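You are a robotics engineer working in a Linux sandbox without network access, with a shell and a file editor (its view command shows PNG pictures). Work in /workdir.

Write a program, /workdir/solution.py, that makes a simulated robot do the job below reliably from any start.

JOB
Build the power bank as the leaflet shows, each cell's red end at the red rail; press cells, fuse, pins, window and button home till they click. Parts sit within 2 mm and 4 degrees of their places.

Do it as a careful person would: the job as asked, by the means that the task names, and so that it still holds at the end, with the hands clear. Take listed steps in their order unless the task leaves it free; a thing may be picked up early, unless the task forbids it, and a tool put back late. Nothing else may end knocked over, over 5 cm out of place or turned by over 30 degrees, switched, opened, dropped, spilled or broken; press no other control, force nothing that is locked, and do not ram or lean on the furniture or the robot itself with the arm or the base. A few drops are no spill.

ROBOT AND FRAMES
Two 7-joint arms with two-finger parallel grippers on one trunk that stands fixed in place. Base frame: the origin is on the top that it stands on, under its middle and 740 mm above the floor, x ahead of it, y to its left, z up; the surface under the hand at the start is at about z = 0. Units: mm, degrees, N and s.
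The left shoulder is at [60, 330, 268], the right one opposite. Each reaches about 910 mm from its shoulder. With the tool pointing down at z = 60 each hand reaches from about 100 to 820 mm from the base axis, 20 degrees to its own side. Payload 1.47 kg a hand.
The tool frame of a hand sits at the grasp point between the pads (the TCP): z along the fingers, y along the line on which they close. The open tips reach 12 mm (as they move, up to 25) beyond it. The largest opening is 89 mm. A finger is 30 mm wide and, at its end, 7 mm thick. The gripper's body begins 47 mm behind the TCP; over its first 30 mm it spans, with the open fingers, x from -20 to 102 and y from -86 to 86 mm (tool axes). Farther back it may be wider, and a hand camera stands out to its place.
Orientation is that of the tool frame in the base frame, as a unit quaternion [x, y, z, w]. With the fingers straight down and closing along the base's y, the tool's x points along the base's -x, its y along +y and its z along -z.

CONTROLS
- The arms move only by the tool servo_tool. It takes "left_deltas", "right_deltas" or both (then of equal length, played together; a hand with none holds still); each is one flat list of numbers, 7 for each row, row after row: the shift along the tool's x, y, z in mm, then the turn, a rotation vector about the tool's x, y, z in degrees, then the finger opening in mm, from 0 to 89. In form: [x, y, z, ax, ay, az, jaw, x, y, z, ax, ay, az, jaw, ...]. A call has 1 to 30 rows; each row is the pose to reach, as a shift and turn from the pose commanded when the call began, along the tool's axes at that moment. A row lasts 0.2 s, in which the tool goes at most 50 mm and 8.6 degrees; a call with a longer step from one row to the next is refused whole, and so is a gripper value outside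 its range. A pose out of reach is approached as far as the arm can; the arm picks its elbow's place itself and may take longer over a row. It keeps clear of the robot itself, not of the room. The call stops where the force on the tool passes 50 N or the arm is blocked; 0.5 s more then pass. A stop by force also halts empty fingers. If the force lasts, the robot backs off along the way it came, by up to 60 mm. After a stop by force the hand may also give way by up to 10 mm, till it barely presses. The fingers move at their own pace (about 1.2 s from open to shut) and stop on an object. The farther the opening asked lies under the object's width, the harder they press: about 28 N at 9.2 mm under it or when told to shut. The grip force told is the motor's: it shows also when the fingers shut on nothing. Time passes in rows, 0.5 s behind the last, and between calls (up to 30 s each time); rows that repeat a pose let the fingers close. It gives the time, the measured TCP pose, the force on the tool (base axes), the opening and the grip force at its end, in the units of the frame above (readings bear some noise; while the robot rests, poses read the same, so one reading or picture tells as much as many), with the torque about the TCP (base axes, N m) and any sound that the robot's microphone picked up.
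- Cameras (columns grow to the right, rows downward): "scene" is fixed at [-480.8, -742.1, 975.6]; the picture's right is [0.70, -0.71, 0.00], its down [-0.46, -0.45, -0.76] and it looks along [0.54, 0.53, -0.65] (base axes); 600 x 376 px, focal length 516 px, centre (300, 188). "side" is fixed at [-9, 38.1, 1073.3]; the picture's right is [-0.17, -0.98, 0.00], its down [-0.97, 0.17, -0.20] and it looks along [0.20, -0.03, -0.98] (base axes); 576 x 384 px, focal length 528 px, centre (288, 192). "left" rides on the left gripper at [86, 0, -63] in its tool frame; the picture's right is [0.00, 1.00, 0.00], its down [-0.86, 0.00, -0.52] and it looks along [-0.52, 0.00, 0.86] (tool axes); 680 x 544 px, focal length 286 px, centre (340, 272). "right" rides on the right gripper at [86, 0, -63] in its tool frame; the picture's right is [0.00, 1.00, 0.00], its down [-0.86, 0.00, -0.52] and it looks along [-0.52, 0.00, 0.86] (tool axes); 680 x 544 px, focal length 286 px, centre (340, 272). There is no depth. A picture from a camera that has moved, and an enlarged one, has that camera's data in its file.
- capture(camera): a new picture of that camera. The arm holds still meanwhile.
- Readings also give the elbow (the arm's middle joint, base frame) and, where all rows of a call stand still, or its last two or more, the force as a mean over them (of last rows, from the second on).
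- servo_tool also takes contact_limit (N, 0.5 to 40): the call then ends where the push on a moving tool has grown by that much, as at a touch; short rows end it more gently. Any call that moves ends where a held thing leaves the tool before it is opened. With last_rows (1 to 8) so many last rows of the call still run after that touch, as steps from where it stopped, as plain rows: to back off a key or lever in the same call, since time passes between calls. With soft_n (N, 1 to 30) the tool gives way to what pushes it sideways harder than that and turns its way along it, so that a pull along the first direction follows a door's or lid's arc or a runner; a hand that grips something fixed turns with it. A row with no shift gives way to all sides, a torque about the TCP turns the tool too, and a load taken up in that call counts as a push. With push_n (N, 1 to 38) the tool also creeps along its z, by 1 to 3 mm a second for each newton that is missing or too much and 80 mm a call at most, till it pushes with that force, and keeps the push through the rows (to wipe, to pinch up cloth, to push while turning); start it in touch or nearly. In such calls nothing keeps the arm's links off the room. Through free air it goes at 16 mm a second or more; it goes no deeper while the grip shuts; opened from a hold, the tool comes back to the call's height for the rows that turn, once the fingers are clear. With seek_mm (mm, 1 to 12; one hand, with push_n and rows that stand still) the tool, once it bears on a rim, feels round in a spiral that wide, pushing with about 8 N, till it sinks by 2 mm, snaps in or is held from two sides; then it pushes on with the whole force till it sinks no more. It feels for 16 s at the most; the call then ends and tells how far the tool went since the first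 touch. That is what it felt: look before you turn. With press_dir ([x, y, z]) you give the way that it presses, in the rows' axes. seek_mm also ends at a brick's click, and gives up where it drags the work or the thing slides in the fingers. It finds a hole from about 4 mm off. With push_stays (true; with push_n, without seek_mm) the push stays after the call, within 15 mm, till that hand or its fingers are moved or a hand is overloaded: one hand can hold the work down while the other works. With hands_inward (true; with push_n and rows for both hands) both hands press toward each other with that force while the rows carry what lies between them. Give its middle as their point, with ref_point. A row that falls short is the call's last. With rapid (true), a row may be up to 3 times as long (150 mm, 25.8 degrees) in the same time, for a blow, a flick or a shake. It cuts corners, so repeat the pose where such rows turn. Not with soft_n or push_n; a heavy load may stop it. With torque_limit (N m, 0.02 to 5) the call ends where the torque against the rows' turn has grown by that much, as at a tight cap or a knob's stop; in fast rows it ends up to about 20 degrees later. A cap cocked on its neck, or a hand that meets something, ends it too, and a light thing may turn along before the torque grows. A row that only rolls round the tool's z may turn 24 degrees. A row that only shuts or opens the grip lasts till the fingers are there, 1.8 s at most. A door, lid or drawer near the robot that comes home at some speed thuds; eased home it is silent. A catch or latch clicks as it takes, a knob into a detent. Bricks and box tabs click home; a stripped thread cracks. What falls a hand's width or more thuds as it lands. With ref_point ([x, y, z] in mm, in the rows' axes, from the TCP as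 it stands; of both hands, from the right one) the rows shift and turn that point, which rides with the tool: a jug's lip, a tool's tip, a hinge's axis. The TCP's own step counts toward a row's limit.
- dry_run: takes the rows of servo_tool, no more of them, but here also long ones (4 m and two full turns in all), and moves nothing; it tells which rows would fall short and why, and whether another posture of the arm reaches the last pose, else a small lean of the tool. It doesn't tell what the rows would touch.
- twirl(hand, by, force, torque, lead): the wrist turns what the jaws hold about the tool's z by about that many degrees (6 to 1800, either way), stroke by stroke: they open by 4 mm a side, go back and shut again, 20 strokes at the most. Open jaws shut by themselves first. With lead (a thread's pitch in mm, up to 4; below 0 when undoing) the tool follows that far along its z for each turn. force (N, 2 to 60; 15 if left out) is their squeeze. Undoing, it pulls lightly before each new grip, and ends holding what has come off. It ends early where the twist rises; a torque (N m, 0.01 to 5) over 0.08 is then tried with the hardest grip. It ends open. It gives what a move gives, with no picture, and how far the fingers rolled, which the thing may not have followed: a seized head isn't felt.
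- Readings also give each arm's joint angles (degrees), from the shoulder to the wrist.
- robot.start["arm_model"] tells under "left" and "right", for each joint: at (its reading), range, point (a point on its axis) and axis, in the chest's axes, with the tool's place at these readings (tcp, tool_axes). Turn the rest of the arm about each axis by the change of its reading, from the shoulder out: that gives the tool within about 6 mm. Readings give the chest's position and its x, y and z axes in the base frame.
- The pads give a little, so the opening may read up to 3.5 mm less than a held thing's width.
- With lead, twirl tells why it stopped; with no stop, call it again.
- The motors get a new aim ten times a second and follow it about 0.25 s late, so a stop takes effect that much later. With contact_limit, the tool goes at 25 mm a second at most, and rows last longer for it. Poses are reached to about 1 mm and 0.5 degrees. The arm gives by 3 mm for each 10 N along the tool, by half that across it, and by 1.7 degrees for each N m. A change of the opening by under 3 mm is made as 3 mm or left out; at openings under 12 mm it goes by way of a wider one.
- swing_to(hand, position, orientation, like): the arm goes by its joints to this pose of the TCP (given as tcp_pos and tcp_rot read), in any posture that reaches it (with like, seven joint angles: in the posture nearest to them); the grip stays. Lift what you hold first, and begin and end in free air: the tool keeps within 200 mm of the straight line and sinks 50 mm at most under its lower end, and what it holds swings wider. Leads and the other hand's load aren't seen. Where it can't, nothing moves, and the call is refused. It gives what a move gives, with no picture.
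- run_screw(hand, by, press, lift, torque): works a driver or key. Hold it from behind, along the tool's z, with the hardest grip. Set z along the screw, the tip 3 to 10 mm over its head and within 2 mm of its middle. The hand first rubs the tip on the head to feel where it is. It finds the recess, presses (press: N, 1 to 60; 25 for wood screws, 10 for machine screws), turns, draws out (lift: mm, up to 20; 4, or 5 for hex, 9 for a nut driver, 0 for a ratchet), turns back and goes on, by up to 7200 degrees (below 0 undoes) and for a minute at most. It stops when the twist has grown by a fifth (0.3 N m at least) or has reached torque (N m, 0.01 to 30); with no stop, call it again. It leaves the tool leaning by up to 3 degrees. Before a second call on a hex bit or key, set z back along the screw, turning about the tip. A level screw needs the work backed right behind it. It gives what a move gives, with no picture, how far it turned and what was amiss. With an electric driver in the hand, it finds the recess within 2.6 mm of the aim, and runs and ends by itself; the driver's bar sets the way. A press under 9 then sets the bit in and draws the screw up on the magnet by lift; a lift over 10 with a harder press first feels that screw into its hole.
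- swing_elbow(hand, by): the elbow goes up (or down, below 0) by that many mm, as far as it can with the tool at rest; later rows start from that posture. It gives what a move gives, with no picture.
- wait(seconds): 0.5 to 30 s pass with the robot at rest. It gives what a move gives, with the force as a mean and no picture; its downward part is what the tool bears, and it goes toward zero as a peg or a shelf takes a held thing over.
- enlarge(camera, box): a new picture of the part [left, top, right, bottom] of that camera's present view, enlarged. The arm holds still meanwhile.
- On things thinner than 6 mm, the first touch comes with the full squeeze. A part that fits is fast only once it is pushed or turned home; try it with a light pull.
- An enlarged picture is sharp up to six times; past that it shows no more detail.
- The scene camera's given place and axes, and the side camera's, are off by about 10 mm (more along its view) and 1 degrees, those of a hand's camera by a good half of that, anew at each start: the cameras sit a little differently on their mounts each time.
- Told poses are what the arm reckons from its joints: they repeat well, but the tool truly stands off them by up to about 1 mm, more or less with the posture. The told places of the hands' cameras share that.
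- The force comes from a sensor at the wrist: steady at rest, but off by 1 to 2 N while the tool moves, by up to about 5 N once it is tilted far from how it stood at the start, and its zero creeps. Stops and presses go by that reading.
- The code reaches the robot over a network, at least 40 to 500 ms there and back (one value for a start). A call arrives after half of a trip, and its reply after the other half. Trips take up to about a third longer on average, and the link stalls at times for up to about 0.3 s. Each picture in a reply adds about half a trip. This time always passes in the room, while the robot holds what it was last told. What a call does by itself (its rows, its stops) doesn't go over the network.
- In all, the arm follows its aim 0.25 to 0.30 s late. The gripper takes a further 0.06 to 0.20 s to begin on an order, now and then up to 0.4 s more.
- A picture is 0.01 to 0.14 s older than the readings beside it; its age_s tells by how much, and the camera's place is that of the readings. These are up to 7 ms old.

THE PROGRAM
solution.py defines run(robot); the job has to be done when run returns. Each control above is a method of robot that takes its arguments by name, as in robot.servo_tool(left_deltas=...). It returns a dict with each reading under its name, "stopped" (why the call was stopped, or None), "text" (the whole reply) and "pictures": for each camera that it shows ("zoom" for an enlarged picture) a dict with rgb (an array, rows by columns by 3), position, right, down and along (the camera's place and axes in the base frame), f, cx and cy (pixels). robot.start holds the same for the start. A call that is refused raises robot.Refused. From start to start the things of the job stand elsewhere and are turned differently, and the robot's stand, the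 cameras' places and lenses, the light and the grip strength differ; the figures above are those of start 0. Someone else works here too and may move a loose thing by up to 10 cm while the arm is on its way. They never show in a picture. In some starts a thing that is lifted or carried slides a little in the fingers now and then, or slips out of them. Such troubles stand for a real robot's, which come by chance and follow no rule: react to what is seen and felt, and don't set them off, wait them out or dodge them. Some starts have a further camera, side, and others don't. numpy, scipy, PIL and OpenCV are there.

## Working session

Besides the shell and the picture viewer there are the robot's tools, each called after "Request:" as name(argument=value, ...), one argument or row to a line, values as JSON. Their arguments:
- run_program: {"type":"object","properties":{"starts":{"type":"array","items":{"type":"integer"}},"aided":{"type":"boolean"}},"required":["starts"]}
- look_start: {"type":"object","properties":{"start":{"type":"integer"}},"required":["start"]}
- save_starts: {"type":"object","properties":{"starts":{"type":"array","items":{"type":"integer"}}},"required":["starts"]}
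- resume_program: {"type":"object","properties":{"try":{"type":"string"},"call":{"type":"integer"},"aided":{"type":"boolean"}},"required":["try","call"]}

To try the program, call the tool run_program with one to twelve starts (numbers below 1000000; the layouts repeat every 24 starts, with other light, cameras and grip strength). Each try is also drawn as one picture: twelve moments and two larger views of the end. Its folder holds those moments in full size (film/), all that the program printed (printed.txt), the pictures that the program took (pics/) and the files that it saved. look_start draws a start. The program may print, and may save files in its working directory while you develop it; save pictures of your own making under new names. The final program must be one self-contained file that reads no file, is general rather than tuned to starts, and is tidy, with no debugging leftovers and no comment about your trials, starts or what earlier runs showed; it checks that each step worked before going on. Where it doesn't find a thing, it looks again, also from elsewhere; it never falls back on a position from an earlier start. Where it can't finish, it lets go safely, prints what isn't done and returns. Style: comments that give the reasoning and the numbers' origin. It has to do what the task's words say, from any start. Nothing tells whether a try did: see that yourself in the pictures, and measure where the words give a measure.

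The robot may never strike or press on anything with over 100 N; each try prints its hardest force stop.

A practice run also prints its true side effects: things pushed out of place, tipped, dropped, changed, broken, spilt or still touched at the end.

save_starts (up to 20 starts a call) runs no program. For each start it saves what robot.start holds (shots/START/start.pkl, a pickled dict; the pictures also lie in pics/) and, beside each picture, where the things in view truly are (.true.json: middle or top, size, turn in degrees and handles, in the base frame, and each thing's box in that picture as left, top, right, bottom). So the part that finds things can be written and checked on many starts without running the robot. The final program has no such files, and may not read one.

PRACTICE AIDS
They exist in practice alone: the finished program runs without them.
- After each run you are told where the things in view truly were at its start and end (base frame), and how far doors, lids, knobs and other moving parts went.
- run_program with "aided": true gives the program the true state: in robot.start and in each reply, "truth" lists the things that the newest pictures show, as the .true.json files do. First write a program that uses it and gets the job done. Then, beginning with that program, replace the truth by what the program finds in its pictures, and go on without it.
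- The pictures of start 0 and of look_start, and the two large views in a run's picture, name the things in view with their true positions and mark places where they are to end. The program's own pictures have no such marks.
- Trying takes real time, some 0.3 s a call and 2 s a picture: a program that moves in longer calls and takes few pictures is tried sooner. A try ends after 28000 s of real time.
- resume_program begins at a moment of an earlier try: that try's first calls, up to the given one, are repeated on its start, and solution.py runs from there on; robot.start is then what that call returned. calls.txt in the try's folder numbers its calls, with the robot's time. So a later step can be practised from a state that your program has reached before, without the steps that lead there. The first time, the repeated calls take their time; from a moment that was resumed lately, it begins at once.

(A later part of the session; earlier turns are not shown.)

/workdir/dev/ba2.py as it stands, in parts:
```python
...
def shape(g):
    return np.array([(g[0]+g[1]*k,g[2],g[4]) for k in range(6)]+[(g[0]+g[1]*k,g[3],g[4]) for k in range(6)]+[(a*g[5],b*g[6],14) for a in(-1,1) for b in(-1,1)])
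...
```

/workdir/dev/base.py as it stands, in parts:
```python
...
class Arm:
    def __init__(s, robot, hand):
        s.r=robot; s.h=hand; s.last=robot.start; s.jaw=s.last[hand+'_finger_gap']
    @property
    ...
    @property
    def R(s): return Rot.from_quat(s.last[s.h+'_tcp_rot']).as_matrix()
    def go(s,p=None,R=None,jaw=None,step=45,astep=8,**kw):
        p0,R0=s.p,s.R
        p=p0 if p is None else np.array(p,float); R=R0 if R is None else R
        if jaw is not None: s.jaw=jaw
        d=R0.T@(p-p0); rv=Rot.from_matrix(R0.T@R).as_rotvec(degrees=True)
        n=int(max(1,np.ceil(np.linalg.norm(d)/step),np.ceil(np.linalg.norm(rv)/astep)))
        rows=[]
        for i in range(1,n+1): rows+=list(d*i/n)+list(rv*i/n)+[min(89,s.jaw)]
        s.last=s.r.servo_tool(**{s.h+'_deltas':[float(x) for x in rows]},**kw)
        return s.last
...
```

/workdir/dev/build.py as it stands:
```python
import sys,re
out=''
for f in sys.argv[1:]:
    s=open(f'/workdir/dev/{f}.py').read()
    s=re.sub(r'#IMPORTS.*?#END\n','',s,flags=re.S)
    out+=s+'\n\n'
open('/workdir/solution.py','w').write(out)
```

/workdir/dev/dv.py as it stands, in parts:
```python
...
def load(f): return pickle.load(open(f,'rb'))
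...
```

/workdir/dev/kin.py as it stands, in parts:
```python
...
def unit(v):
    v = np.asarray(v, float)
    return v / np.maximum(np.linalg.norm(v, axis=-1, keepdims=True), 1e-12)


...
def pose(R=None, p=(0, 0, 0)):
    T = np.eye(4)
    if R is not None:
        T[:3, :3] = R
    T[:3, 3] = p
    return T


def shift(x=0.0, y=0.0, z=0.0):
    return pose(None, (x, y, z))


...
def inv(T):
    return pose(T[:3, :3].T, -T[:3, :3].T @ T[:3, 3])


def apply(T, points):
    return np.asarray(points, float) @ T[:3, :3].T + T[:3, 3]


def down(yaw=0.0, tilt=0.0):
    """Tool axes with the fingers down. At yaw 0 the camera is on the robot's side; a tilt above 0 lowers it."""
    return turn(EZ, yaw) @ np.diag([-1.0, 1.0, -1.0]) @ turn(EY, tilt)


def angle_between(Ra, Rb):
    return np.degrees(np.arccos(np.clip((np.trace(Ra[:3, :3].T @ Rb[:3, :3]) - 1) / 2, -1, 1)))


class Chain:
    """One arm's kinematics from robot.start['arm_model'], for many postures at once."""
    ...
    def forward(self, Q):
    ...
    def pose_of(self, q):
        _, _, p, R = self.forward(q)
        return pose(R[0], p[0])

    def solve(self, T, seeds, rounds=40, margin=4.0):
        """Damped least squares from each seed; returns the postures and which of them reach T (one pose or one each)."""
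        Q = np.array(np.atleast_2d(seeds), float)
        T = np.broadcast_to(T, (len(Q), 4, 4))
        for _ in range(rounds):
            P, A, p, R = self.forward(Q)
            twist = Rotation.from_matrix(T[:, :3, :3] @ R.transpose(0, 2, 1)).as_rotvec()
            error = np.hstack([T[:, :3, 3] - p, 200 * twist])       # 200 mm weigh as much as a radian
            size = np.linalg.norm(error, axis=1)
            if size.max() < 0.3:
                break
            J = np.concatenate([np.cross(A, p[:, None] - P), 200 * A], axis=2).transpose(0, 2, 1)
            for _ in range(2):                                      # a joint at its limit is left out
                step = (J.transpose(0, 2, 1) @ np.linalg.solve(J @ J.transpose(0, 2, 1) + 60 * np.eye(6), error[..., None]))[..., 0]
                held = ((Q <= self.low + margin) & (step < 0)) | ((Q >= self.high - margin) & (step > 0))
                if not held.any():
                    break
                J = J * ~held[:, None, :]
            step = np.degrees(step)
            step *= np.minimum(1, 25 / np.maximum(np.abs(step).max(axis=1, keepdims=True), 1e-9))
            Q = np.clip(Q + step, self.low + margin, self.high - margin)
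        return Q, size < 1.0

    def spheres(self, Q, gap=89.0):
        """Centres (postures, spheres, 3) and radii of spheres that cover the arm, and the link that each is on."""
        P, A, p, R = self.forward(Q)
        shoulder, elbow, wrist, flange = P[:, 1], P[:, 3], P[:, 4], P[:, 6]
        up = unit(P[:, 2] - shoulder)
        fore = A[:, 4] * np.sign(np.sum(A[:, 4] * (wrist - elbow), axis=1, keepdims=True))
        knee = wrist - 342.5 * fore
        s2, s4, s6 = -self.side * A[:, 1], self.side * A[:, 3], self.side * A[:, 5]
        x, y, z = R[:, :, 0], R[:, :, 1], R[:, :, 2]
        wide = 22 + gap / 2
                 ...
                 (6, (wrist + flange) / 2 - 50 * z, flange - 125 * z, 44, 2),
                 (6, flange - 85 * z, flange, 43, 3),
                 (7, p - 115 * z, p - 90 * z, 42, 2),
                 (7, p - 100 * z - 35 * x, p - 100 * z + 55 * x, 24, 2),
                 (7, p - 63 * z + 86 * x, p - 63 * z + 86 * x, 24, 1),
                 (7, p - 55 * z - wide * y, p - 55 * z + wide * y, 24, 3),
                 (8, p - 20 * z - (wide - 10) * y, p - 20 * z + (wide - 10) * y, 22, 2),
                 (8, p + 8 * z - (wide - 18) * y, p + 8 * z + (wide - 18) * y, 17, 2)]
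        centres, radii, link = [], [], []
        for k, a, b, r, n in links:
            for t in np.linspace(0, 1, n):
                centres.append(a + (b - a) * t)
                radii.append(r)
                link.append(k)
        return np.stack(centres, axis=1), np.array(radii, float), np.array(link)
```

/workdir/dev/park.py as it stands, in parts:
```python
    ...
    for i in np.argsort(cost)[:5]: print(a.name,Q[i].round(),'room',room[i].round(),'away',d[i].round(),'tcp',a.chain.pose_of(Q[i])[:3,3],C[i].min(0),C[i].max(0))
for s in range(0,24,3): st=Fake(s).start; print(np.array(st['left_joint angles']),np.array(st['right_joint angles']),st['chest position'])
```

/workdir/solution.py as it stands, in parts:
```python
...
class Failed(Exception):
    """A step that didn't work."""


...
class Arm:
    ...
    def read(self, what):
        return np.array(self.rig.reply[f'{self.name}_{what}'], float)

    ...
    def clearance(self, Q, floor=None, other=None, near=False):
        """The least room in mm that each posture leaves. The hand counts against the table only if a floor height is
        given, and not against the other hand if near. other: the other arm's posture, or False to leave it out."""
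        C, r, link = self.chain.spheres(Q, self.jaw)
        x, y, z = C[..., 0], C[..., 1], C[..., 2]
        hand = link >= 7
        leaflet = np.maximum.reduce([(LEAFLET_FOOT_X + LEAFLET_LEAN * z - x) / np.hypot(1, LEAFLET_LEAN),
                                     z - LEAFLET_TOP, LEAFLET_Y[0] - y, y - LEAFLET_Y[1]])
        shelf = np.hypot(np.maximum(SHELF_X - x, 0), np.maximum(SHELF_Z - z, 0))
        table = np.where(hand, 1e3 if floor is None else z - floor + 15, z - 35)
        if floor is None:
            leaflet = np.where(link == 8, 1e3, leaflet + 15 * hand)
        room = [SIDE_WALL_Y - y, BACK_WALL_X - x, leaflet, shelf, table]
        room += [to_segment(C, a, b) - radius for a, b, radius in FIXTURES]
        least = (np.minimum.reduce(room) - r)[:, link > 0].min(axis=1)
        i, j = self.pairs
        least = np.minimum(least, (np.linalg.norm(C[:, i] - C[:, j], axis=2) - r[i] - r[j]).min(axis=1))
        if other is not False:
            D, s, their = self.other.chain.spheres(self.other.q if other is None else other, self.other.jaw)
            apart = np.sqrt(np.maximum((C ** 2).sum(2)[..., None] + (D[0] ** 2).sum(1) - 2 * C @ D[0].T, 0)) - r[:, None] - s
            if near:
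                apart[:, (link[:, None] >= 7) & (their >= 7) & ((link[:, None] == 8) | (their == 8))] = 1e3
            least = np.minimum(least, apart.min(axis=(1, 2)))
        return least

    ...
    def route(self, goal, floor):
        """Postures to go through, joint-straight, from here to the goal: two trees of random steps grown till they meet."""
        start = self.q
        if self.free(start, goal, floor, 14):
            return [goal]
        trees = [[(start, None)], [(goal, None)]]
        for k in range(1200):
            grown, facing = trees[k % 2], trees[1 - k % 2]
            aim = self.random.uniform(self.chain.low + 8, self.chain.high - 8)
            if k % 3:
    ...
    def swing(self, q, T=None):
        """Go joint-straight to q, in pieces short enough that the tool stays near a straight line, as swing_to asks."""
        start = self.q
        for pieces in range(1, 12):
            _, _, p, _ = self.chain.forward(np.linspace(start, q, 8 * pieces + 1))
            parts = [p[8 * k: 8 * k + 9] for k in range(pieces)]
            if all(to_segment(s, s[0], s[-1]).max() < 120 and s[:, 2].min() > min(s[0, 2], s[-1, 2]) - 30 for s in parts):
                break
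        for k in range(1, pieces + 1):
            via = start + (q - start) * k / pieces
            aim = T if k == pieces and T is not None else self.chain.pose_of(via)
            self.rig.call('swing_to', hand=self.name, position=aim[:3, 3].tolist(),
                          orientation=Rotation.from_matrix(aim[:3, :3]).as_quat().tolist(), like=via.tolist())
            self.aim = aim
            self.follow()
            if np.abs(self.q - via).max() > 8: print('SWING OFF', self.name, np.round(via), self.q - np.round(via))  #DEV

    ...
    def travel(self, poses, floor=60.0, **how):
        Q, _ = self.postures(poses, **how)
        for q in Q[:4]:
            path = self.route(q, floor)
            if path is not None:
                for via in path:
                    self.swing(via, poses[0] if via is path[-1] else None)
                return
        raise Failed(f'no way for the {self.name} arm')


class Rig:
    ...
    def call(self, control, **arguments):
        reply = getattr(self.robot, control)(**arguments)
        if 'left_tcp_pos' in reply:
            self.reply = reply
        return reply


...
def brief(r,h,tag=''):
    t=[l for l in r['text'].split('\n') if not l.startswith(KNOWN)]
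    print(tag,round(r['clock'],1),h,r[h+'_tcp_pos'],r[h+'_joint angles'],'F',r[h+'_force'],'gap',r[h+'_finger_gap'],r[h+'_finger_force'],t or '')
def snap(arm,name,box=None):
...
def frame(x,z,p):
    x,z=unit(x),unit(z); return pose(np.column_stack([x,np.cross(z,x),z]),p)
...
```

View /tmp/a.png

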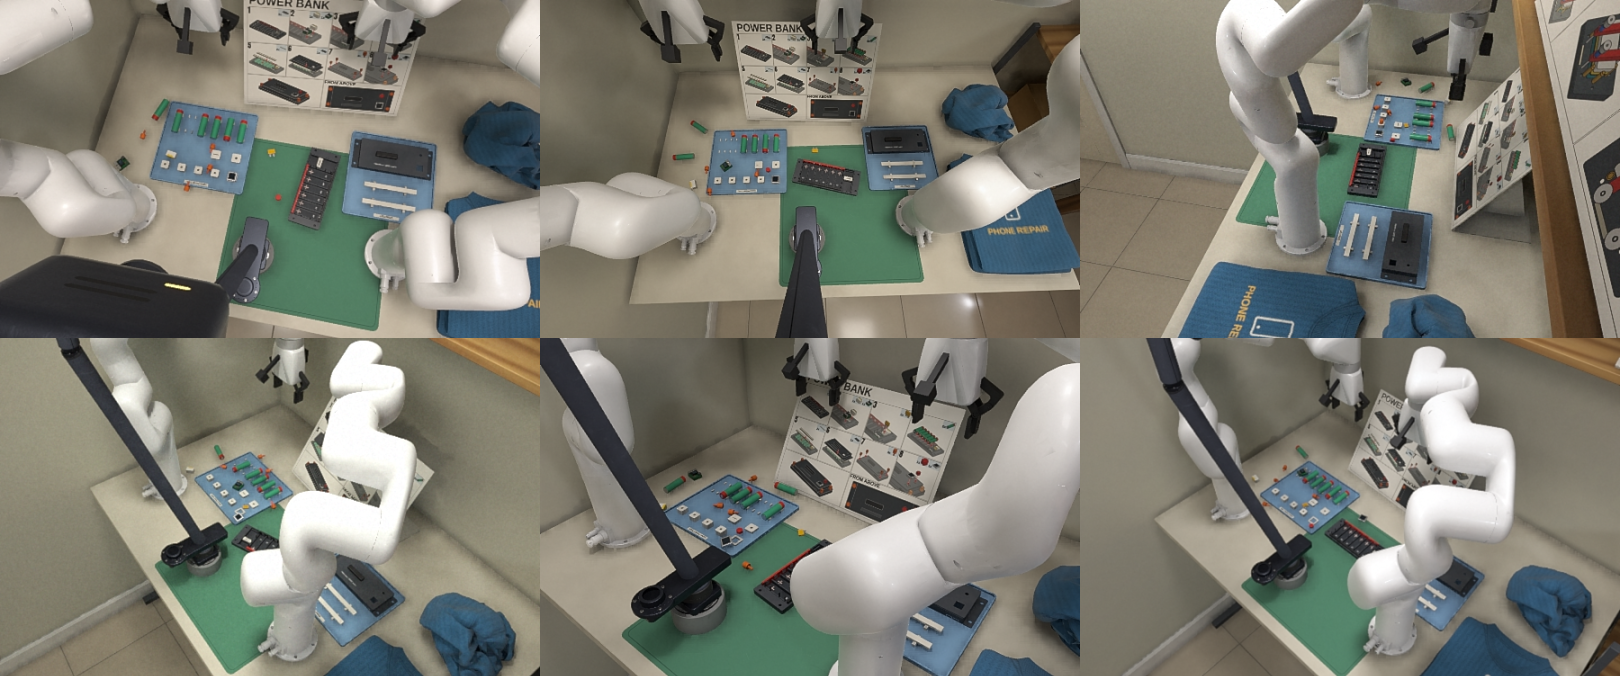

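```bash
cd /workdir/dev; python3 - <<'EOF'
s=open('kin.py').read()
s=s.replace('''def solve(self, T, seeds, rounds=40, margin=4.0):
        """Damped least squares from each seed; returns the postures and which of them reach T (one pose or one each)."""''','''def solve(self, T, seeds, rounds=40, margin=4.0, roll_over=False):
        """Damped least squares from each seed; returns the postures and which of them reach T (one pose or one each).
        With roll_over the last joint may come round from the other side."""''')
s=s.replace('''        for _ in range(rounds):
            P, A''','''        for k in range(rounds):
            P, A''')
s=s.replace('''            Q = np.clip(Q + step, self.low + margin, self.high - margin)
''','''            Q += step
            if roll_over and k % 8 == 7:
                Q[:, 6] *= np.where(np.abs(Q[:, 6]) >= self.high[6] - margin - 1e-6, -1, 1)
            Q = np.clip(Q, self.low + margin, self.high - margin)
''')
s=s.replace('''def angle_between''','''def between(A, B, share):
    """The pose that far along the straight way from A to B."""
    twist = Rotation.from_matrix(A[:3, :3].T @ B[:3, :3]).as_rotvec()
    return pose(A[:3, :3] @ Rotation.from_rotvec(twist * share).as_matrix(), A[:3, 3] + (B[:3, 3] - A[:3, 3]) * share)


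def distance(A, B):
    return float(np.linalg.norm(A[:3, 3] - B[:3, 3]))


def angle_between''')
s=s.replace('''def down(yaw''','''def frame(x, z, p=(0, 0, 0)):
    """The pose with that z axis and an x axis as near to x as can be."""
    z = unit(z)
    y = unit(np.cross(z, x))
    return pose(np.column_stack([np.cross(y, z), y, z]), p)


def down(yaw''')
s=s.replace('''    def spheres(self, Q, gap=89.0):
        """Centres (postures, spheres, 3) and radii of spheres that cover the arm, and the link that each is on."""''','''    def spheres(self, Q, gap=89.0, load=()):
        """Centres (postures, spheres, 3) and radii of spheres that cover the arm and its load, and each one's link."""''')
s=s.replace('''        centres, radii, link = [], [], []
''','''        links += [(8, p + R @ centre, p + R @ centre, radius, 1) for centre, radius in load]
        centres, radii, link = [], [], []
''')
open('kin.py','w').write(s)
EOF
cat > arm.py <<'EOF'
#IMPORTS
from vis import *
#END

# The room, as the arms' spheres may use it. The left forearm starts almost against the side wall.
SIDE_WALL_Y, BACK_WALL_X = 492.0, 635.0
SHELF_X, SHELF_Z = 415.0, 640.0
LEAFLET_FOOT_X, LEAFLET_LEAN, LEAFLET_TOP = 412.0, 0.55, 280.0
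LEAFLET_Y = (-350.0, 240.0)
FIXTURES = [((0, 0, 0), (0, 0, 60), 52), ((-80, 0, 105), (55, 0, 105), 36), ((-10, 0, 110), (-330, 0, 900), 28),
            ((-300, -70, 900), (-300, 70, 900), 90), ((380, -570, 10), (330, -640, 10), 110)]    # mast, its head, cloth
PARKED = {'left': (-5, -76, 10, 128, 0, 48), 'right': (6, -45, -50, 128, -5, 78)}      # joints 1 to 6, clear of the work
CLUTTER_TOP = 48.0                                                  # nothing on the table, the built bank too, is higher


class Failed(Exception):
    """A step that didn't work."""


def to_segment(points, a, b):
    a, b = np.asarray(a, float), np.asarray(b, float)
    t = np.clip((points - a) @ (b - a) / max((b - a) @ (b - a), 1e-9), 0, 1)
    return np.linalg.norm(points - a - t[..., None] * (b - a), axis=-1)


class Arm:
    """One arm: what it reads, where it has room, and how it gets there."""

    def __init__(self, rig, name):
        self.rig, self.name = rig, name
        self.chain = Chain(rig.robot.start, name)
        self.other = None
        self.jaw = 89.0
        self.load = []                                              # spheres round what the hand holds, in the tool frame
        self.aim = self.T                                           # the pose last commanded
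        self.parked = False
        self.random = np.random.default_rng(1)

    def read(self, what):
        return np.array(self.rig.reply[f'{self.name}_{what}'], float)

    @property
    def T(self):
        return pose(Rotation.from_quat(self.read('tcp_rot')).as_matrix(), self.read('tcp_pos'))

    @property
    def q(self):
        return self.read('joint angles')

    @property
    def gap(self):
        return float(self.read('finger_gap'))

    def clearance(self, Q, floor=None, other=None, near=False):
        """The least room in mm that each posture leaves. The hand counts against the table only if a floor height is
        given, and not against the other hand if near. other: the other arm's posture, or False to leave it out."""
        C, r, link = self.chain.spheres(Q, self.jaw, self.load)
        x, y, z = C[..., 0], C[..., 1], C[..., 2]
        hand = link >= 7
        leaflet = np.maximum.reduce([(LEAFLET_FOOT_X + LEAFLET_LEAN * z - x) / np.hypot(1, LEAFLET_LEAN),
                                     z - LEAFLET_TOP, LEAFLET_Y[0] - y, y - LEAFLET_Y[1]])
        shelf = np.hypot(np.maximum(SHELF_X - x, 0), np.maximum(SHELF_Z - z, 0))
        table = np.where(hand, 1e3 if floor is None else z - floor + 15, z - 35)
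        if floor is None:
            leaflet = np.where(link == 8, 1e3, leaflet + 15 * hand)
        room = [SIDE_WALL_Y - y, BACK_WALL_X - x, leaflet, shelf, table]
        room += [to_segment(C, a, b) - radius for a, b, radius in FIXTURES]
        least = (np.minimum.reduce(room) - r)[:, link > 0].min(axis=1)
        i, j = np.nonzero((link[:, None] - link >= 3) & (link != 5) | (link[:, None] >= 7) & (link == 5))
        least = np.minimum(least, (np.linalg.norm(C[:, i] - C[:, j], axis=2) - r[i] - r[j]).min(axis=1))
        if other is not False:
            D, s, their = self.other.chain.spheres(self.other.q if other is None else other, self.other.jaw, self.other.load)
            apart = np.sqrt(np.maximum((C ** 2).sum(2)[..., None] + (D[0] ** 2).sum(1) - 2 * C @ D[0].T, 0)) - r[:, None] - s
            if near:
                apart[:, (link[:, None] >= 7) & (their >= 7) & ((link[:, None] == 8) | (their == 8))] = 1e3
            least = np.minimum(least, apart.min(axis=(1, 2)))
        return least

    def strain(self, Q, **how):
        """What speaks against each posture: little room, a joint near its end, a stretched elbow, a folded-back wrist."""
        room = self.clearance(Q, **how)
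        slack = np.minimum(Q - self.chain.low, self.chain.high - Q).min(axis=1)
        cost = 3 * np.maximum(40 - room, 0) + 3 * np.maximum(20 - slack, 0) + 2 * np.maximum(35 - Q[:, 3], 0)
        return np.where(room > 8, cost + 1.5 * np.maximum(20 - np.abs(Q[:, 5]), 0) + 15 * (Q[:, 5] < 0), np.inf)

    def seeds(self, n):
        Q = self.random.uniform((-20, -70, -110, 50, -110, 0, -170), (130, 80, 110, 170, 110, 140, 170), (n, 7))
        flipped = self.random.random(n) < 0.2
        Q[flipped, 4:6] = self.random.uniform((-170, -90), (170, 30), (flipped.sum(), 2))
        return Q

    def postures(self, options, tries=24, start=None, **how):
        """For several runs of poses: the postures at a run's first pose from which the tool can be servoed through the
        rest, best first, as (costs, which run, postures). start: the posture that the arm comes from."""
        options = np.asarray(options)
        start = self.q if start is None else start
        run = np.repeat(np.arange(len(options)), tries)
        seeds = self.seeds(len(run))
        seeds[::tries] = start
        Q, ok = self.chain.solve(options[run, -1], seeds, margin=7, roll_over=True)
        Q, run, cost = Q[ok], run[ok], np.zeros(ok.sum())
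        for k in reversed(range(options.shape[1])):
            if len(Q):
                before = Q
                Q, ok = self.chain.solve(options[run, k], Q, rounds=15)
                cost = np.maximum(cost, self.strain(Q, **how))
                ok &= (np.abs(Q - before).max(axis=1) < 45) & np.isfinite(cost)
                Q, run, cost = Q[ok], run[ok], cost[ok]
        cost = cost + np.abs(Q - start) @ (1, 1, 0.7, 1, 0.6, 0.6, 0.25) / 6
        order = np.argsort(cost)
        return cost[order], run[order], Q[order]

    def free(self, a, b, floor, need=14):
        n = int(np.abs(b - a).max() / 4) + 2
        room = self.clearance(np.linspace(a, b, n), floor)
        t = np.linspace(0, np.abs(b - a).max(), n)
        # an end that is tighter than asked may be left and reached, but not made tighter
        allowed = np.minimum(need, np.minimum(room[0] - 1 + 0.1 * t, room[-1] - 1 + 0.1 * t[::-1]))
        return bool((room >= allowed).all())

    def route(self, goal, floor):
        """Postures to go through, joint-straight, from here to the goal: two trees of random steps grown till they meet."""
        start = self.q
        if self.free(start, goal, floor):
            return [goal]
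        trees = [[(start, None)], [(goal, None)]]
        for k in range(1200):
            grown, facing = trees[k % 2], trees[1 - k % 2]
            aim = self.random.uniform(self.chain.low + 8, self.chain.high - 8)
            if k % 5:
                aim = np.clip(start + (goal - start) * self.random.random() + self.random.normal(0, 8 + k / 8, 7),
                              self.chain.low + 8, self.chain.high - 8)
            i = int(np.argmin([np.linalg.norm(q - aim) for q, _ in grown]))
            q = grown[i][0] + (aim - grown[i][0]) * min(1, 60 / np.linalg.norm(aim - grown[i][0]))
            if self.clearance(q, floor)[0] < 14 or not self.free(grown[i][0], q, floor):
                continue
            grown.append((q, i))
            j = int(np.argmin([np.linalg.norm(p - q) for p, _ in facing]))
            if not self.free(q, facing[j][0], floor):
                continue
            halves = []
            for tree, i in zip(trees, (len(grown) - 1, j) if k % 2 == 0 else (j, len(grown) - 1)):
                halves.append([])
                while i is not None:
                    halves[-1].append(tree[i][0])
                    i = tree[i][1]
            path, short = halves[0][::-1] + halves[1], []
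            while len(path) > 1:
                i = next((i for i in range(len(path) - 1, 1, -1) if self.free(path[0], path[i], floor)), 1)
                path = path[i:]
                short.append(path[0])
            return short
        return None

    def swing(self, q, T=None):
        """Go joint-straight to q, in pieces short enough that the tool stays near a straight line, as swing_to asks."""
        start = self.q
        for pieces in range(1, 12):
            _, _, p, _ = self.chain.forward(np.linspace(start, q, 8 * pieces + 1))
            parts = [p[8 * k: 8 * k + 9] for k in range(pieces)]
            if all(to_segment(s, s[0], s[-1]).max() < 120 and s[:, 2].min() > min(s[0, 2], s[-1, 2]) - 30 for s in parts):
                break
        for k in range(1, pieces + 1):
            via = start + (q - start) * k / pieces
            aim = T if k == pieces and T is not None else self.chain.pose_of(via)
            self.parked = False
            reply = self.rig.call('swing_to', hand=self.name, position=aim[:3, 3].tolist(),
                                  orientation=Rotation.from_matrix(aim[:3, :3]).as_quat().tolist(), like=via.tolist())
            self.aim = aim if distance(self.T, aim) < 2 and angle_between(self.T, aim) < 1 else self.T
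            if np.abs(self.q - via).max() > 8: print('SWING OFF', self.name, np.round(via), self.q - np.round(via))  #DEV
            if reply['stopped']:
                raise Failed(f"the {self.name} arm was stopped: {reply['stopped']}")

    def servo(self, poses, jaw=None, **options):
        if jaw is not None:
            self.jaw = float(np.clip(jaw, 0, 89))
        back, rows = inv(self.aim), []
        for T in poses:
            step = back @ T
            rows += [*step[:3, 3], *Rotation.from_matrix(step[:3, :3]).as_rotvec(degrees=True), self.jaw]
        self.parked = self.parked and distance(poses[-1], self.aim) < 1
        reply = self.rig.call('servo_tool', **{self.name + '_deltas': [float(v) for v in rows]}, **options)
        self.aim = self.T if reply['stopped'] or 'push_n' in options else poses[-1]
        return reply

    def steps(self, A, B, step):
        n = int(np.clip(np.ceil(max(distance(A, B) / step, angle_between(A, B) / 7)), 1, 30))
        return [between(A, B, k / n) for k in range(1, n + 1)]

    def line(self, T, jaw=None, step=25.0, **options):
        return self.servo(self.steps(self.aim, T, step), jaw, **options)

    def set_jaw(self, jaw):
        return self.servo([self.aim], jaw)

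    def foresee(self, poses):
        """The postures that servoing through these poses leads to: the servo moves the joints as little as it can."""
        Q, A = [self.q], self.aim
        for B in poses:
            for T in self.steps(A, B, 30):
                q, ok = self.chain.solve(T, Q[-1], rounds=8)
                if not ok[0] or np.abs(q[0] - Q[-1]).max() > 20:
                    return None
                Q.append(q[0])
            A = B
        return np.array(Q[1:])

    def lowest(self, T):
        """The height of the lowest point of the fingers and their load, with the tool at T."""
        spheres = [((x, y * (self.jaw / 2 + 7), tip_reach(self.jaw)), 0) for x in (-16, 16) for y in (-1, 1)] + self.load
        return min(apply(T, centre)[2] - radius for centre, radius in spheres)

    def travel(self, poses, posture=None, **how):
        """Bring the tool to the first of these poses, in a posture from which it can be servoed through the rest: in a
        straight line where that leaves room, else by the joints."""
        costs, _, Q = self.postures([poses], tries=60, **how)
        if posture is not None:
            Q = np.vstack([posture, Q])
        elif distance(self.aim, poses[0]) < 650:
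            way = self.foresee(poses)
            if way is not None and self.strain(way, **how).max() < min(costs[0] if len(costs) else 1e3, 45) + 25:
                if not self.line(poses[0], step=30, **self.rig.wary)['stopped']:
                    return
                raise Failed(f'the {self.name} arm was stopped on its way')
        for q in Q[:4]:
            path = self.route(q, CLUTTER_TOP + 8)
            if path is not None:
                for via in path:
                    self.swing(via, poses[0] if via is path[-1] else None)
                return
        raise Failed(f'no way for the {self.name} arm')

    def rise(self, height=CLUTTER_TOP + 12):
        """Lift the hand straight up till it is above everything on the table."""
        missing = height - self.lowest(self.aim)
        if missing > 1:
            self.line(shift(z=missing) @ self.aim)

    def park(self):
        if not self.parked:
            self.rise()
            goal = np.r_[PARKED[self.name], np.clip(self.q[6], -150, 150)]
            path = self.route(goal, CLUTTER_TOP + 8)
            if path is None:
                raise Failed(f'no way to park the {self.name} arm')
            for via in path:
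                self.swing(via)
            self.parked = True


def tip_reach(gap):
    """How far the finger tips reach beyond the TCP: they ride on 55 mm links, and reach 12 mm when wide open."""
    return np.sqrt(55.0 ** 2 - (gap / 2 - 9.035) ** 2) - 30.04


class Rig:
    """The robot with its two arms and its latest readings."""

    def __init__(self, robot, kind=Arm):
        self.robot, self.reply, self.wary = robot, robot.start, {}
        self.left, self.right = self.arms = kind(self, 'left'), kind(self, 'right')
        self.left.other, self.right.other = self.right, self.left

    def call(self, control, **arguments):
        try:
            reply = getattr(self.robot, control)(**arguments)
        except self.robot.Refused as refusal:
            raise Failed(f'{control} was refused: {refusal}') from None
        if 'left_tcp_pos' in reply:
            self.reply = reply
        return reply
EOF
cat > util.py <<'EOF'
import pickle,time,builtins
np.set_printoptions(precision=2,suppress=True,linewidth=200)
def save(name,pic):
    pickle.dump(pic,open(name+'.pkl','wb')); cv2.imwrite(name+'.png',pic['rgb'][...,::-1])
KNOWN=('clock','left_','right_','chest','left joints','right joints')
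def brief(r,h,tag=''):
    t=[l for l in r['text'].split('\n') if not l.startswith(KNOWN)]
    print(tag,round(r['clock'],1),h,r[h+'_tcp_pos'],'F',r[h+'_force'],'gap',r[h+'_finger_gap'],r[h+'_finger_force'],t or '')
def snap(arm,name,box=None):
    r=arm.rig.call('capture',camera=arm.name) if box is None else arm.rig.call('enlarge',camera=arm.name,box=[int(b) for b in box])
    p=dict(r['pictures'][arm.name if box is None else 'zoom']); p['T']=arm.T; p['gap']=arm.gap; p['hand']=arm.name; p['oT']=arm.other.T; p['ogap']=arm.other.gap; save(name,p); return p
_log=open('log.txt','w')
def print(*a,**k): builtins.print(*a,**k,file=_log,flush=True)
CAM=pose(np.array([[0,1,0],[-0.857,0,-0.515],[-0.515,0,0.857]]).T,(86,0,-63))
def zoomon(arm,name,P,mm):
    c=apply(inv(arm.T@CAM),P); u,v=340+286*c[0]/c[2],272+286*c[1]/c[2]; w=min(680,max(114,286*mm/c[2])); h=w*0.8
    u=np.clip(u,w/2,680-w/2); v=np.clip(v,h/2,544-h/2)
    return snap(arm,name,[u-w/2,v-h/2,u+w/2,v+h/2])
def viewpose(P,yaw,tilt,dist,v=-0.2,u=0):
    """tool pose whose camera sees P at that distance, a bit above the picture's middle"""
    R=down(yaw,tilt); d=apply(CAM,unit([u,v,1])*dist); return pose(R,np.array(P,float)-R@d)
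EOF
cat > x1.py <<'EOF'
def run(robot):
    rig=Rig(robot); L,R=rig.left,rig.right
    tr={t['name']:t for t in robot.start['truth']}
    R.park(); brief(rig.reply,'right','parked'); print(R.q)
    C=np.array([200,-90,5.])
    for a in (L,R):
        a.other.park(); print(a.other.q,rig.reply['clock'])
        a.travel([pose(down(0,40),(400,a.chain.side*170,400))]); print(a.q)
        snap(a,f'{a.name}_f89'); snap(a,f'{a.name}_f89a',[40,300,310,516]); snap(a,f'{a.name}_f89b',[370,300,640,516])
        a.set_jaw(20); snap(a,f'{a.name}_f20',[205,290,475,506]); a.set_jaw(89)
        spots=[(250,330),(250,130),(220,-60)] if a is L else [(220,-60),(250,-300)]
        for k,xy in enumerate(spots):
            opts=[[viewpose((*xy,0),yaw,t,270,v=-0.15)] for yaw in range(0,360,30) for t in (-25,-10)]
            c,run_,Q=a.postures(opts,tries=12,floor=60); print(xy,c[:3],run_[:3],Q[0])
            a.travel(opts[run_[0]]); print(a.q,rig.reply['clock'])
            snap(a,f'{a.name}_s{k}')
            for i,(u,v) in enumerate([(0,0),(340,0),(0,272),(340,272)]): snap(a,f'{a.name}_s{k}_{i}',[u,v,u+340,v+272])
        for k,(yaw,t,d) in enumerate([(0,15,200),(90,-10,260),(180,0,200),(-90,10,300)]):
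            try: a.travel([viewpose(C,yaw,t,d)]); zoomon(a,f'{a.name}_case{k}',C,300)
            except Failed as e: print('FAIL',a.name,k,e)
    # the left hand's fingers, seen by the right camera
    R.park(); L.set_jaw(20); G=frame((1,0,0),(0,-1,-.3),(280,60,200)); L.travel([G]); P=apply(G,(0,0,0))
    for k,(yaw,t,d) in enumerate([(0,-20,230),(60,10,200),(90,30,200),(140,20,220),(30,40,220)]):
        try: R.travel([viewpose(P,yaw,t,d)]); zoomon(R,f'hand{k}',P,110); zoomon(R,f'handw{k}',apply(G,(0,0,-50)),330)
        except Failed as e: print('FAIL hand',k,e)
    brief(rig.reply,'left')
EOF
cd ..; python3 dev/build.py kin vis arm util x1
```

```text
(no output)
```

Request:
run_program(
  starts=[2,5],
  aided=true,
)

```text
start 2: the program crashed; ended at 4 s after 2 calls; force stops 0; side effects: none; picture: runs/010_start2/film.png
truly, at the start (base frame, mm): power bank case middle [213.0, -70.0, 13.0], turned -90.0 degrees; socket board middle [193.0, 397.0, 8.0], turned -101.0 degrees; torch module middle [238.0, 350.0, 8.0], turned 31.0 degrees; cell pad middle [236.0, -306.0, 14.0], turned -89.0 degrees; cell pad middle [191.0, -307.0, 14.0], turned -89.0 degrees; power bank lid middle [318.0, -304.0, 18.0], turned -89.0 degrees; flat fuse middle [292.0, -56.0, 3.0], turned -19.0 degrees; round cell middle [335.0, 386.0, 9.0], turned 168.0 degrees; round cell middle [313.0, 239.0, 14.0], turned 90.0 degrees; round cell middle [313.0, 203.0, 14.0], turned -90.0 degrees; round cell middle [313.0, 167.0, 14.0], turned -90.0 degrees; round cell middle [313.0, 131.0, 14.0], turned 90.0 degrees; round cell middle [313.0, 95.0, 14.0], turned -90.0 degrees; corner pin middle [216.0, 305.0, 11.0], turned -89.0 degrees; corner pin middle [187.0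, 275.0, 18.0], turned -125.0 degrees; corner pin middle [180.0, 295.0, 11.0], turned 131.0 degrees
truly, at the end (base frame, mm): power bank case middle [213.0, -70.0, 13.0], turned -90.0 degrees; socket board middle [193.0, 397.0, 8.0], turned -101.0 degrees; torch module middle [238.0, 350.0, 8.0], turned 31.0 degrees; cell pad middle [236.0, -306.0, 14.0], turned -89.0 degrees; cell pad middle [191.0, -307.0, 14.0], turned -89.0 degrees; power bank lid middle [318.0, -304.0, 18.0], turned -89.0 degrees; flat fuse middle [292.0, -56.0, 3.0], turned -19.0 degrees; round cell middle [335.0, 386.0, 9.0], turned 168.0 degrees; round cell middle [313.0, 239.0, 14.0], turned 90.0 degrees; round cell middle [313.0, 203.0, 14.0], turned -90.0 degrees; round cell middle [313.0, 167.0, 14.0], turned -90.0 degrees; round cell middle [313.0, 131.0, 14.0], turned 90.0 degrees; round cell middle [313.0, 95.0, 14.0], turned -90.0 degrees; corner pin middle [216.0, 305.0, 11.0], turned -89.0 degrees; corner pin middle [187.0, 275.0, 18.0], turned -125.0 degrees; corner pin middle [180.0, 295.0, 11.0], turned 131.0 degrees
Traceback (most recent call last):
  File "solution.py", line 728, in run
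    a.travel([pose(down(0,40),(400,a.chain.side*170,400))]); print(a.q)
    ~~~~~~~~^^^^^^^^^^^^^^^^^^^^^^^^^^^^^^^^^^^^^^^^^^^^^^^
  File "solution.py", line 655, in travel
    raise Failed(f'no way for the {self.name} arm')
<run_path>.Failed: no way for the left arm

start 5: the program crashed; ended at 4 s after 2 calls; force stops 0; side effects: none; picture: runs/010_start5/film.png
truly, at the start (base frame, mm): power bank case middle [192.0, -70.0, 13.0], turned -90.0 degrees; socket board middle [375.0, 376.0, 8.0], turned 36.0 degrees; torch module middle [243.0, 208.0, 12.0], turned -90.0 degrees; cell pad middle [228.0, -312.0, 14.0], turned -90.0 degrees; cell pad middle [183.0, -312.0, 14.0], turned -90.0 degrees; power bank lid middle [310.0, -312.0, 18.0], turned -90.0 degrees; flat fuse middle [243.0, 148.0, 15.0], turned -90.0 degrees; round cell middle [194.0, 423.0, 9.0], turned 151.0 degrees; round cell middle [356.0, 267.0, 13.0], turned -11.0 degrees; round cell middle [318.0, 201.0, 14.0], turned -90.0 degrees; round cell middle [318.0, 165.0, 14.0], turned -90.0 degrees; round cell middle [318.0, 129.0, 14.0], turned 90.0 degrees; round cell middle [318.0, 93.0, 14.0], turned -90.0 degrees; corner pin middle [332.0, 327.0, 7.0], turned -29.0 degrees; corner pin middle [202.0, 359.0, 7.0], turned -8.0 degrees; corner pin middle [287.0, 257.0, 11.0], turned -119.0 degrees
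truly, at the end (base frame, mm): power bank case middle [192.0, -70.0, 13.0], turned -90.0 degrees; socket board middle [375.0, 376.0, 8.0], turned 36.0 degrees; torch module middle [243.0, 208.0, 12.0], turned -90.0 degrees; cell pad middle [228.0, -312.0, 14.0], turned -90.0 degrees; cell pad middle [183.0, -312.0, 14.0], turned -90.0 degrees; power bank lid middle [310.0, -312.0, 18.0], turned -90.0 degrees; flat fuse middle [243.0, 148.0, 15.0], turned -90.0 degrees; round cell middle [194.0, 423.0, 9.0], turned 151.0 degrees; round cell middle [356.0, 267.0, 13.0], turned -11.0 degrees; round cell middle [318.0, 201.0, 14.0], turned -90.0 degrees; round cell middle [318.0, 165.0, 14.0], turned -90.0 degrees; round cell middle [318.0, 129.0, 14.0], turned 90.0 degrees; round cell middle [318.0, 93.0, 14.0], turned -90.0 degrees; corner pin middle [332.0, 327.0, 7.0], turned -29.0 degrees; corner pin middle [202.0, 359.0, 7.0], turned -8.0 degrees; corner pin middle [287.0, 257.0, 11.0], turned -119.0 degrees
Traceback (most recent call last):
  File "solution.py", line 728, in run
    a.travel([pose(down(0,40),(400,a.chain.side*170,400))]); print(a.q)
    ~~~~~~~~^^^^^^^^^^^^^^^^^^^^^^^^^^^^^^^^^^^^^^^^^^^^^^^
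  File "solution.py", line 655, in travel
    raise Failed(f'no way for the {self.name} arm')
<run_path>.Failed: no way for the left arm
```

```bash
cd /workdir/dev; cat > fake.py <<'EOF'
import pickle,json,glob,numpy as np
from arm import *
np.set_printoptions(precision=1,suppress=True,linewidth=200)
class Fake:
    class Refused(Exception): pass
    def __init__(s,n=0):
        s.start=pickle.load(open(f'/workdir/shots/{n}/start.pkl','rb')); s.state=dict(s.start); s.ch={h:Chain(s.start,h) for h in('left','right')}; s.calls=0
        s.start['truth']=[t for f in glob.glob(f'/workdir/shots/{n}/pics/*.true.json') for t in json.load(open(f))['things']]
        s.state.update(stopped=None,text='')
    def put(s,h,q):
        T=s.ch[h].pose_of(q); s.state=dict(s.state); s.state.update({h+'_tcp_pos':T[:3,3],h+'_tcp_rot':Rotation.from_matrix(T[:3,:3]).as_quat(),h+'_joint angles':q}); s.calls+=1; return s.state
    def swing_to(s,hand,position,orientation,like):
        q,ok=s.ch[hand].solve(pose(Rotation.from_quat(orientation).as_matrix(),position),like); assert ok[0]; s.state['clock']+=4; return s.put(hand,q[0])
    def servo_tool(s,**k):
        for h in s.ch:
            if h+'_deltas' in k:
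                q=np.array(s.state[h+'_joint angles']); T=s.ch[h].pose_of(q)
                for r in np.reshape(k[h+'_deltas'],(-1,7)):
                    q,ok=s.ch[h].solve(T@pose(Rotation.from_rotvec(r[3:6],degrees=True).as_matrix(),r[:3]),q); q=q[0]; s.state['clock']+=.2
                s.state[h+'_finger_gap']=r[6]; s.put(h,q)
        return s.state
    def capture(s,camera): return s.state
    def enlarge(s,camera,box): return {**s.state,'pictures':{'zoom':s.state['pictures'][camera]}}
EOF
cat > dry.py <<'EOF'
import sys,os,runpy
from fake import *
os.makedirs('/tmp/dry',exist_ok=True); os.chdir('/tmp/dry')
try: runpy.run_path('/workdir/solution.py')['run'](Fake(int(sys.argv[1]) if len(sys.argv)>1 else 2))
finally: print(open('log.txt').read())
EOF
python3 - <<'EOF'
from fake import *
rig=Rig(Fake(2)); rig.right.park()
for a in rig.arms:
  for p in [(400,170,400),(450,170,350),(480,170,380),(450,250,380),(500,100,380),(480,280,300)]:
    for t in (30,40):
        c,r,Q=a.postures([[pose(down(0,t),np.array(p)*(1,a.chain.side,1))]],tries=60,other=False); print(a.name,p,t,len(c),c[:1],Q[:1])
EOF
```

```text
left (400, 170, 400) 30 0 [] []
left (400, 170, 400) 40 0 [] []
left (450, 170, 350) 30 0 [] []
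left (450, 170, 350) 40 0 [] []
left (480, 170, 380) 30 0 [] []
left (480, 170, 380) 40 0 [] []
left (450, 250, 380) 30 0 [] []
left (450, 250, 380) 40 0 [] []
left (500, 100, 380) 30 0 [] []
left (500, 100, 380) 40 0 [] []
left (480, 280, 300) 30 0 [] []
left (480, 280, 300) 40 0 [] []
right (400, 170, 400) 30 0 [] []
right (400, 170, 400) 40 0 [] []
right (450, 170, 350) 30 0 [] []
right (450, 170, 350) 40 0 [] []
right (480, 170, 380) 30 0 [] []
right (480, 170, 380) 40 0 [] []
right (450, 250, 380) 30 0 [] []
right (450, 250, 380) 40 0 [] []
right (500, 100, 380) 30 0 [] []
right (500, 100, 380) 40 0 [] []
right (480, 280, 300) 30 0 [] []
right (480, 280, 300) 40 0 [] []
```

```bash
cd /workdir/dev; python3 - <<'EOF'
from fake import *
rig=Rig(Fake(2)); rig.right.park(); a=rig.left
for T in (pose(down(0,30),(400,170,400)),pose(down(0,0),(300,170,100)),pose(down(180,-30),(400,170,400))):
    Q,ok=a.chain.solve(T,a.seeds(60),margin=7,roll_over=True); print(ok.sum()); Q=Q[ok][:6]
    if len(Q): print(np.c_[Q,a.clearance(Q,other=False),a.strain(Q,other=False)])
EOF
```

```text
51
[[  58.    73.6 -135.2   68.1   56.8  163.9  133.5  -43.     inf]
 [  74.2   53.2 -111.    74.    43.6  144.7  156.6  -43.     inf]
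 [  71.2   12.4  -62.    79.7   17.3  123.7 -167.3  -43.     inf]
 [ -42.1   49.3  106.3   79.1  -22.1  126.2 -116.3  -41.9    inf]
 [ -22.4    8.9   45.8   80.6    6.6  120.5 -153.5  -43.     inf]
 [ -47.    26.2   87.2   80.6   -6.3  120.5 -136.9  -43.     inf]]
55
[[  79.4  -33.6  -50.1  161.2  -35.    47.6 -120.2  -89.2    inf]
 [  94.9  -48.4  -65.1  159.   -51.9   59.5 -107.2 -133.5    inf]
 [ -61.7  107.1  109.   154.8  -80.2  113.5  -87.8 -131.7    inf]
 [ 110.8  -85.2  -72.8  155.8  -72.4   92.6  -92.2 -158.     inf]
 [  55.7  -25.2  -24.4  162.7  -15.4   41.5 -134.9  -36.6    inf]
 [ -80.9  -15.9  105.3  134.5 -157.5  -43.4    8.3   67.5   22.4]]
53
[[  82.    26.   -86.4   78.4   26.5  128.9    0.5  -43.     inf]
 [ -46.7   33.5   94.    80.4  -11.3  121.6   49.5  -43.     inf]
 [ 134.2  -38.4  -82.1   80.1  -14.6  122.7   53.9  -43.     inf]
 [ 138.3  -50.3  -72.9   79.   -22.8  126.6   64.6  -42.     inf]
 [ 134.9  -19.7 -100.8   80.8   -1.7  120.    37.2  -43.     inf]
 [-122.8  -74.3   43.7   67.8   57.2  164.8  -47.6  -43.     inf]]
```

```bash
cd /workdir/dev; python3 - <<'EOF'
s=open('kin.py').read()
s=s.replace("a tilt above 0 lowers it","a tilt above 0 raises it")
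s=s.replace(", roll_over=False):","):").replace('''(one pose or one each).
        With roll_over the last joint may come round from the other side."""''','(one pose or one each)."""')
s=s.replace("for k in range(rounds):","for _ in range(rounds):").replace('''            Q += step
            if roll_over and k % 8 == 7:
                Q[:, 6] *= np.where(np.abs(Q[:, 6]) >= self.high[6] - margin - 1e-6, -1, 1)
            Q = np.clip(Q, ''','''            Q = np.clip(Q + step, ''')
open('kin.py','w').write(s)
s=open('arm.py').read()
a=s.index("    def seeds(self, n):"); b=s.index("    def postures(")
s=s[:a]+'''    def learn(self, n=5000):
        """Gather postures with room all round, with the tool over the table and pointing down or up to 60 degrees off."""
        draw = self.random.uniform
        z = unit(np.column_stack([draw(-1.2, 1.2, (n, 2)) * draw(0, 1, (n, 1)) ** 0.5, -np.ones(n)]))
        T = np.array([frame(x, z, p) for x, z, p in zip(draw(-1, 1, (n, 3)), z, draw((60, -480, 20), (470, 470, 330), (n, 3)))])
        seeds = draw((-90, -70, -120, 50, -170, -80, -90), (140, 80, 120, 170, 170, 140, 90), (n, 7))
        Q, _ = self.chain.solve(T, seeds, rounds=25, margin=10)
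        self.known = Q[np.concatenate([self.clearance(part, other=False) for part in np.array_split(Q, 10)]) > 10]
        self.known[:, 6] = 0

    def seeds(self, poses, n):
        """For each pose n known postures that come near it, with the last joint rolled to suit."""
        _, A, p, R = self.chain.forward(self.known)
        off = np.linalg.norm(poses[:, None, :3, 3] - p, axis=2) + 200 * np.linalg.norm(poses[:, None, :3, 2] - R[:, :, 2], axis=2)
        near = np.argsort(off * self.random.uniform(1, 1.8, off.shape), axis=1)[:, :n]
        x = np.einsum('knij,ki->knj', R[near], poses[:, :3, 0])
        Q = self.known[near]
        Q[..., 6] = np.degrees(np.arctan2(x[..., 1], x[..., 0])) * np.sign(A[0, 6] @ R[0, :, 2])
        return Q.reshape(-1, 7)

'''+s[b:]
s=s.replace("seeds = self.seeds(len(run))","seeds = self.seeds(options[:, -1], tries)").replace(", margin=7, roll_over=True)",", rounds=25, margin=7)")
s=s.replace("        self.random = np.random.default_rng(1)\n","        self.random = np.random.default_rng(1)\n        self.learn()\n")
s=s.replace("tries=24, start","tries=16, start").replace("tries=60, **how","tries=40, **how")
open('arm.py','w').write(s)
s=open('x1.py').read()
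s=s.replace("down(0,40)","down(0,-40)").replace("for t in (-25,-10)","for t in (25,10)").replace("[(0,-20,230),(60,10,200),(90,30,200),(140,20,220),(30,40,220)]","[(0,20,230),(60,-10,200),(90,-30,200),(140,-20,220),(20,-40,220)]")
open('x1.py','w').write(s)
EOF
python3 build.py kin vis arm util x1; time python3 dry.py; python3 - <<'EOF'
from fake import *
import time
t=time.time(); rig=Rig(Fake(2)); print(time.time()-t,[len(a.known) for a in rig.arms]); rig.right.park(); a=rig.left
for x in (130,200,300,400):
  out=[]
  for y in (420,330,250,150,0,-150):
    t=time.time(); c,r,Q=a.postures([[pose(down(yaw,0),(x,y,z)) for z in (70,25)] for yaw in range(0,360,30)],other=False); out.append((len(set(r)),int(c[0]) if len(c) else -1))
  print(x,out,time.time()-t)
EOF
```

```text
parked 8.0 right [ 304.89 -571.75  329.23] F [0.0, 0.0, 0.0] gap 88.8 0.1 ['']
[   6.   -45.   -50.   128.    -5.    78.  -138.2]
[   6.   -45.   -50.   128.    -5.    78.  -138.2] 8.0
[   3.67  -50.7    22.15  142.26    2.47   48.62 -157.06]
(250, 330) [22.06 22.46 22.63] [23 18 23] [ -6.89 -47.89  12.05 160.27   4.15  75.8  149.24]
[ -6.89 -47.89  12.05 160.27   4.15  75.8  149.24] 20.4
(250, 130) [12.55 13.35 13.5 ] [21 19 17] [  9.   -30.75  36.24 145.81  15.05  70.22 153.33]
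[ 10.61 -30.19  34.83 145.86  14.2   69.98 154.14] 21.799999999999994
(220, -60) [12.84 14.29 14.9 ] [12 11  9] [  9.55 -38.41  73.77 139.94  15.97  49.    70.5 ]
[ 33.43 -16.36  52.33 139.95 -15.99  49.01  95.27] 25.39999999999998
[ -5. -76.  10. 128.   0.  48. 150.] 50.60000000000005
[  23.    -46.5     9.04  141.8   -16.94   50.46 -141.84]
(220, -60) [12.07 12.17 12.25] [1 1 1] [  36.54  -21.94   14.37  144.08   14.34   64.53 -137.41]
[  37.74  -21.84   13.25  144.11   13.9    64.42 -137.02] 55.800000000000125
(250, -300) [11.64 13.98 15.67] [22 22 20] [  27.4   -25.62  -33.78  145.74   -2.11   78.28 -150.11]
[  12.47  -22.52  -19.93  145.73    3.04   78.33 -155.74] 57.80000000000015
FAIL hand 0 no way for the right arm
 98.6 left [280.  60. 200.] F [0.0, 0.0, 0.0] gap 20.0 0.0 ['']

1.87391996383667 [2568, 3443]
130 [(0, -1), (0, -1), (0, -1), (12, 150), (0, -1), (12, 22)] 0.04845094680786133
200 [(0, -1), (6, 133), (11, 129), (12, 100), (11, 34), (12, 21)] 0.0411984920501709
300 [(3, 138), (12, 74), (12, 53), (12, 21), (12, 15), (12, 21)] 0.051410675048828125
400 [(3, 122), (11, 46), (5, 52), (3, 39), (3, 41), (3, 51)] 0.038537025451660156
real	0m4.076s
user	0m4.119s
sys	0m0.160s
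```

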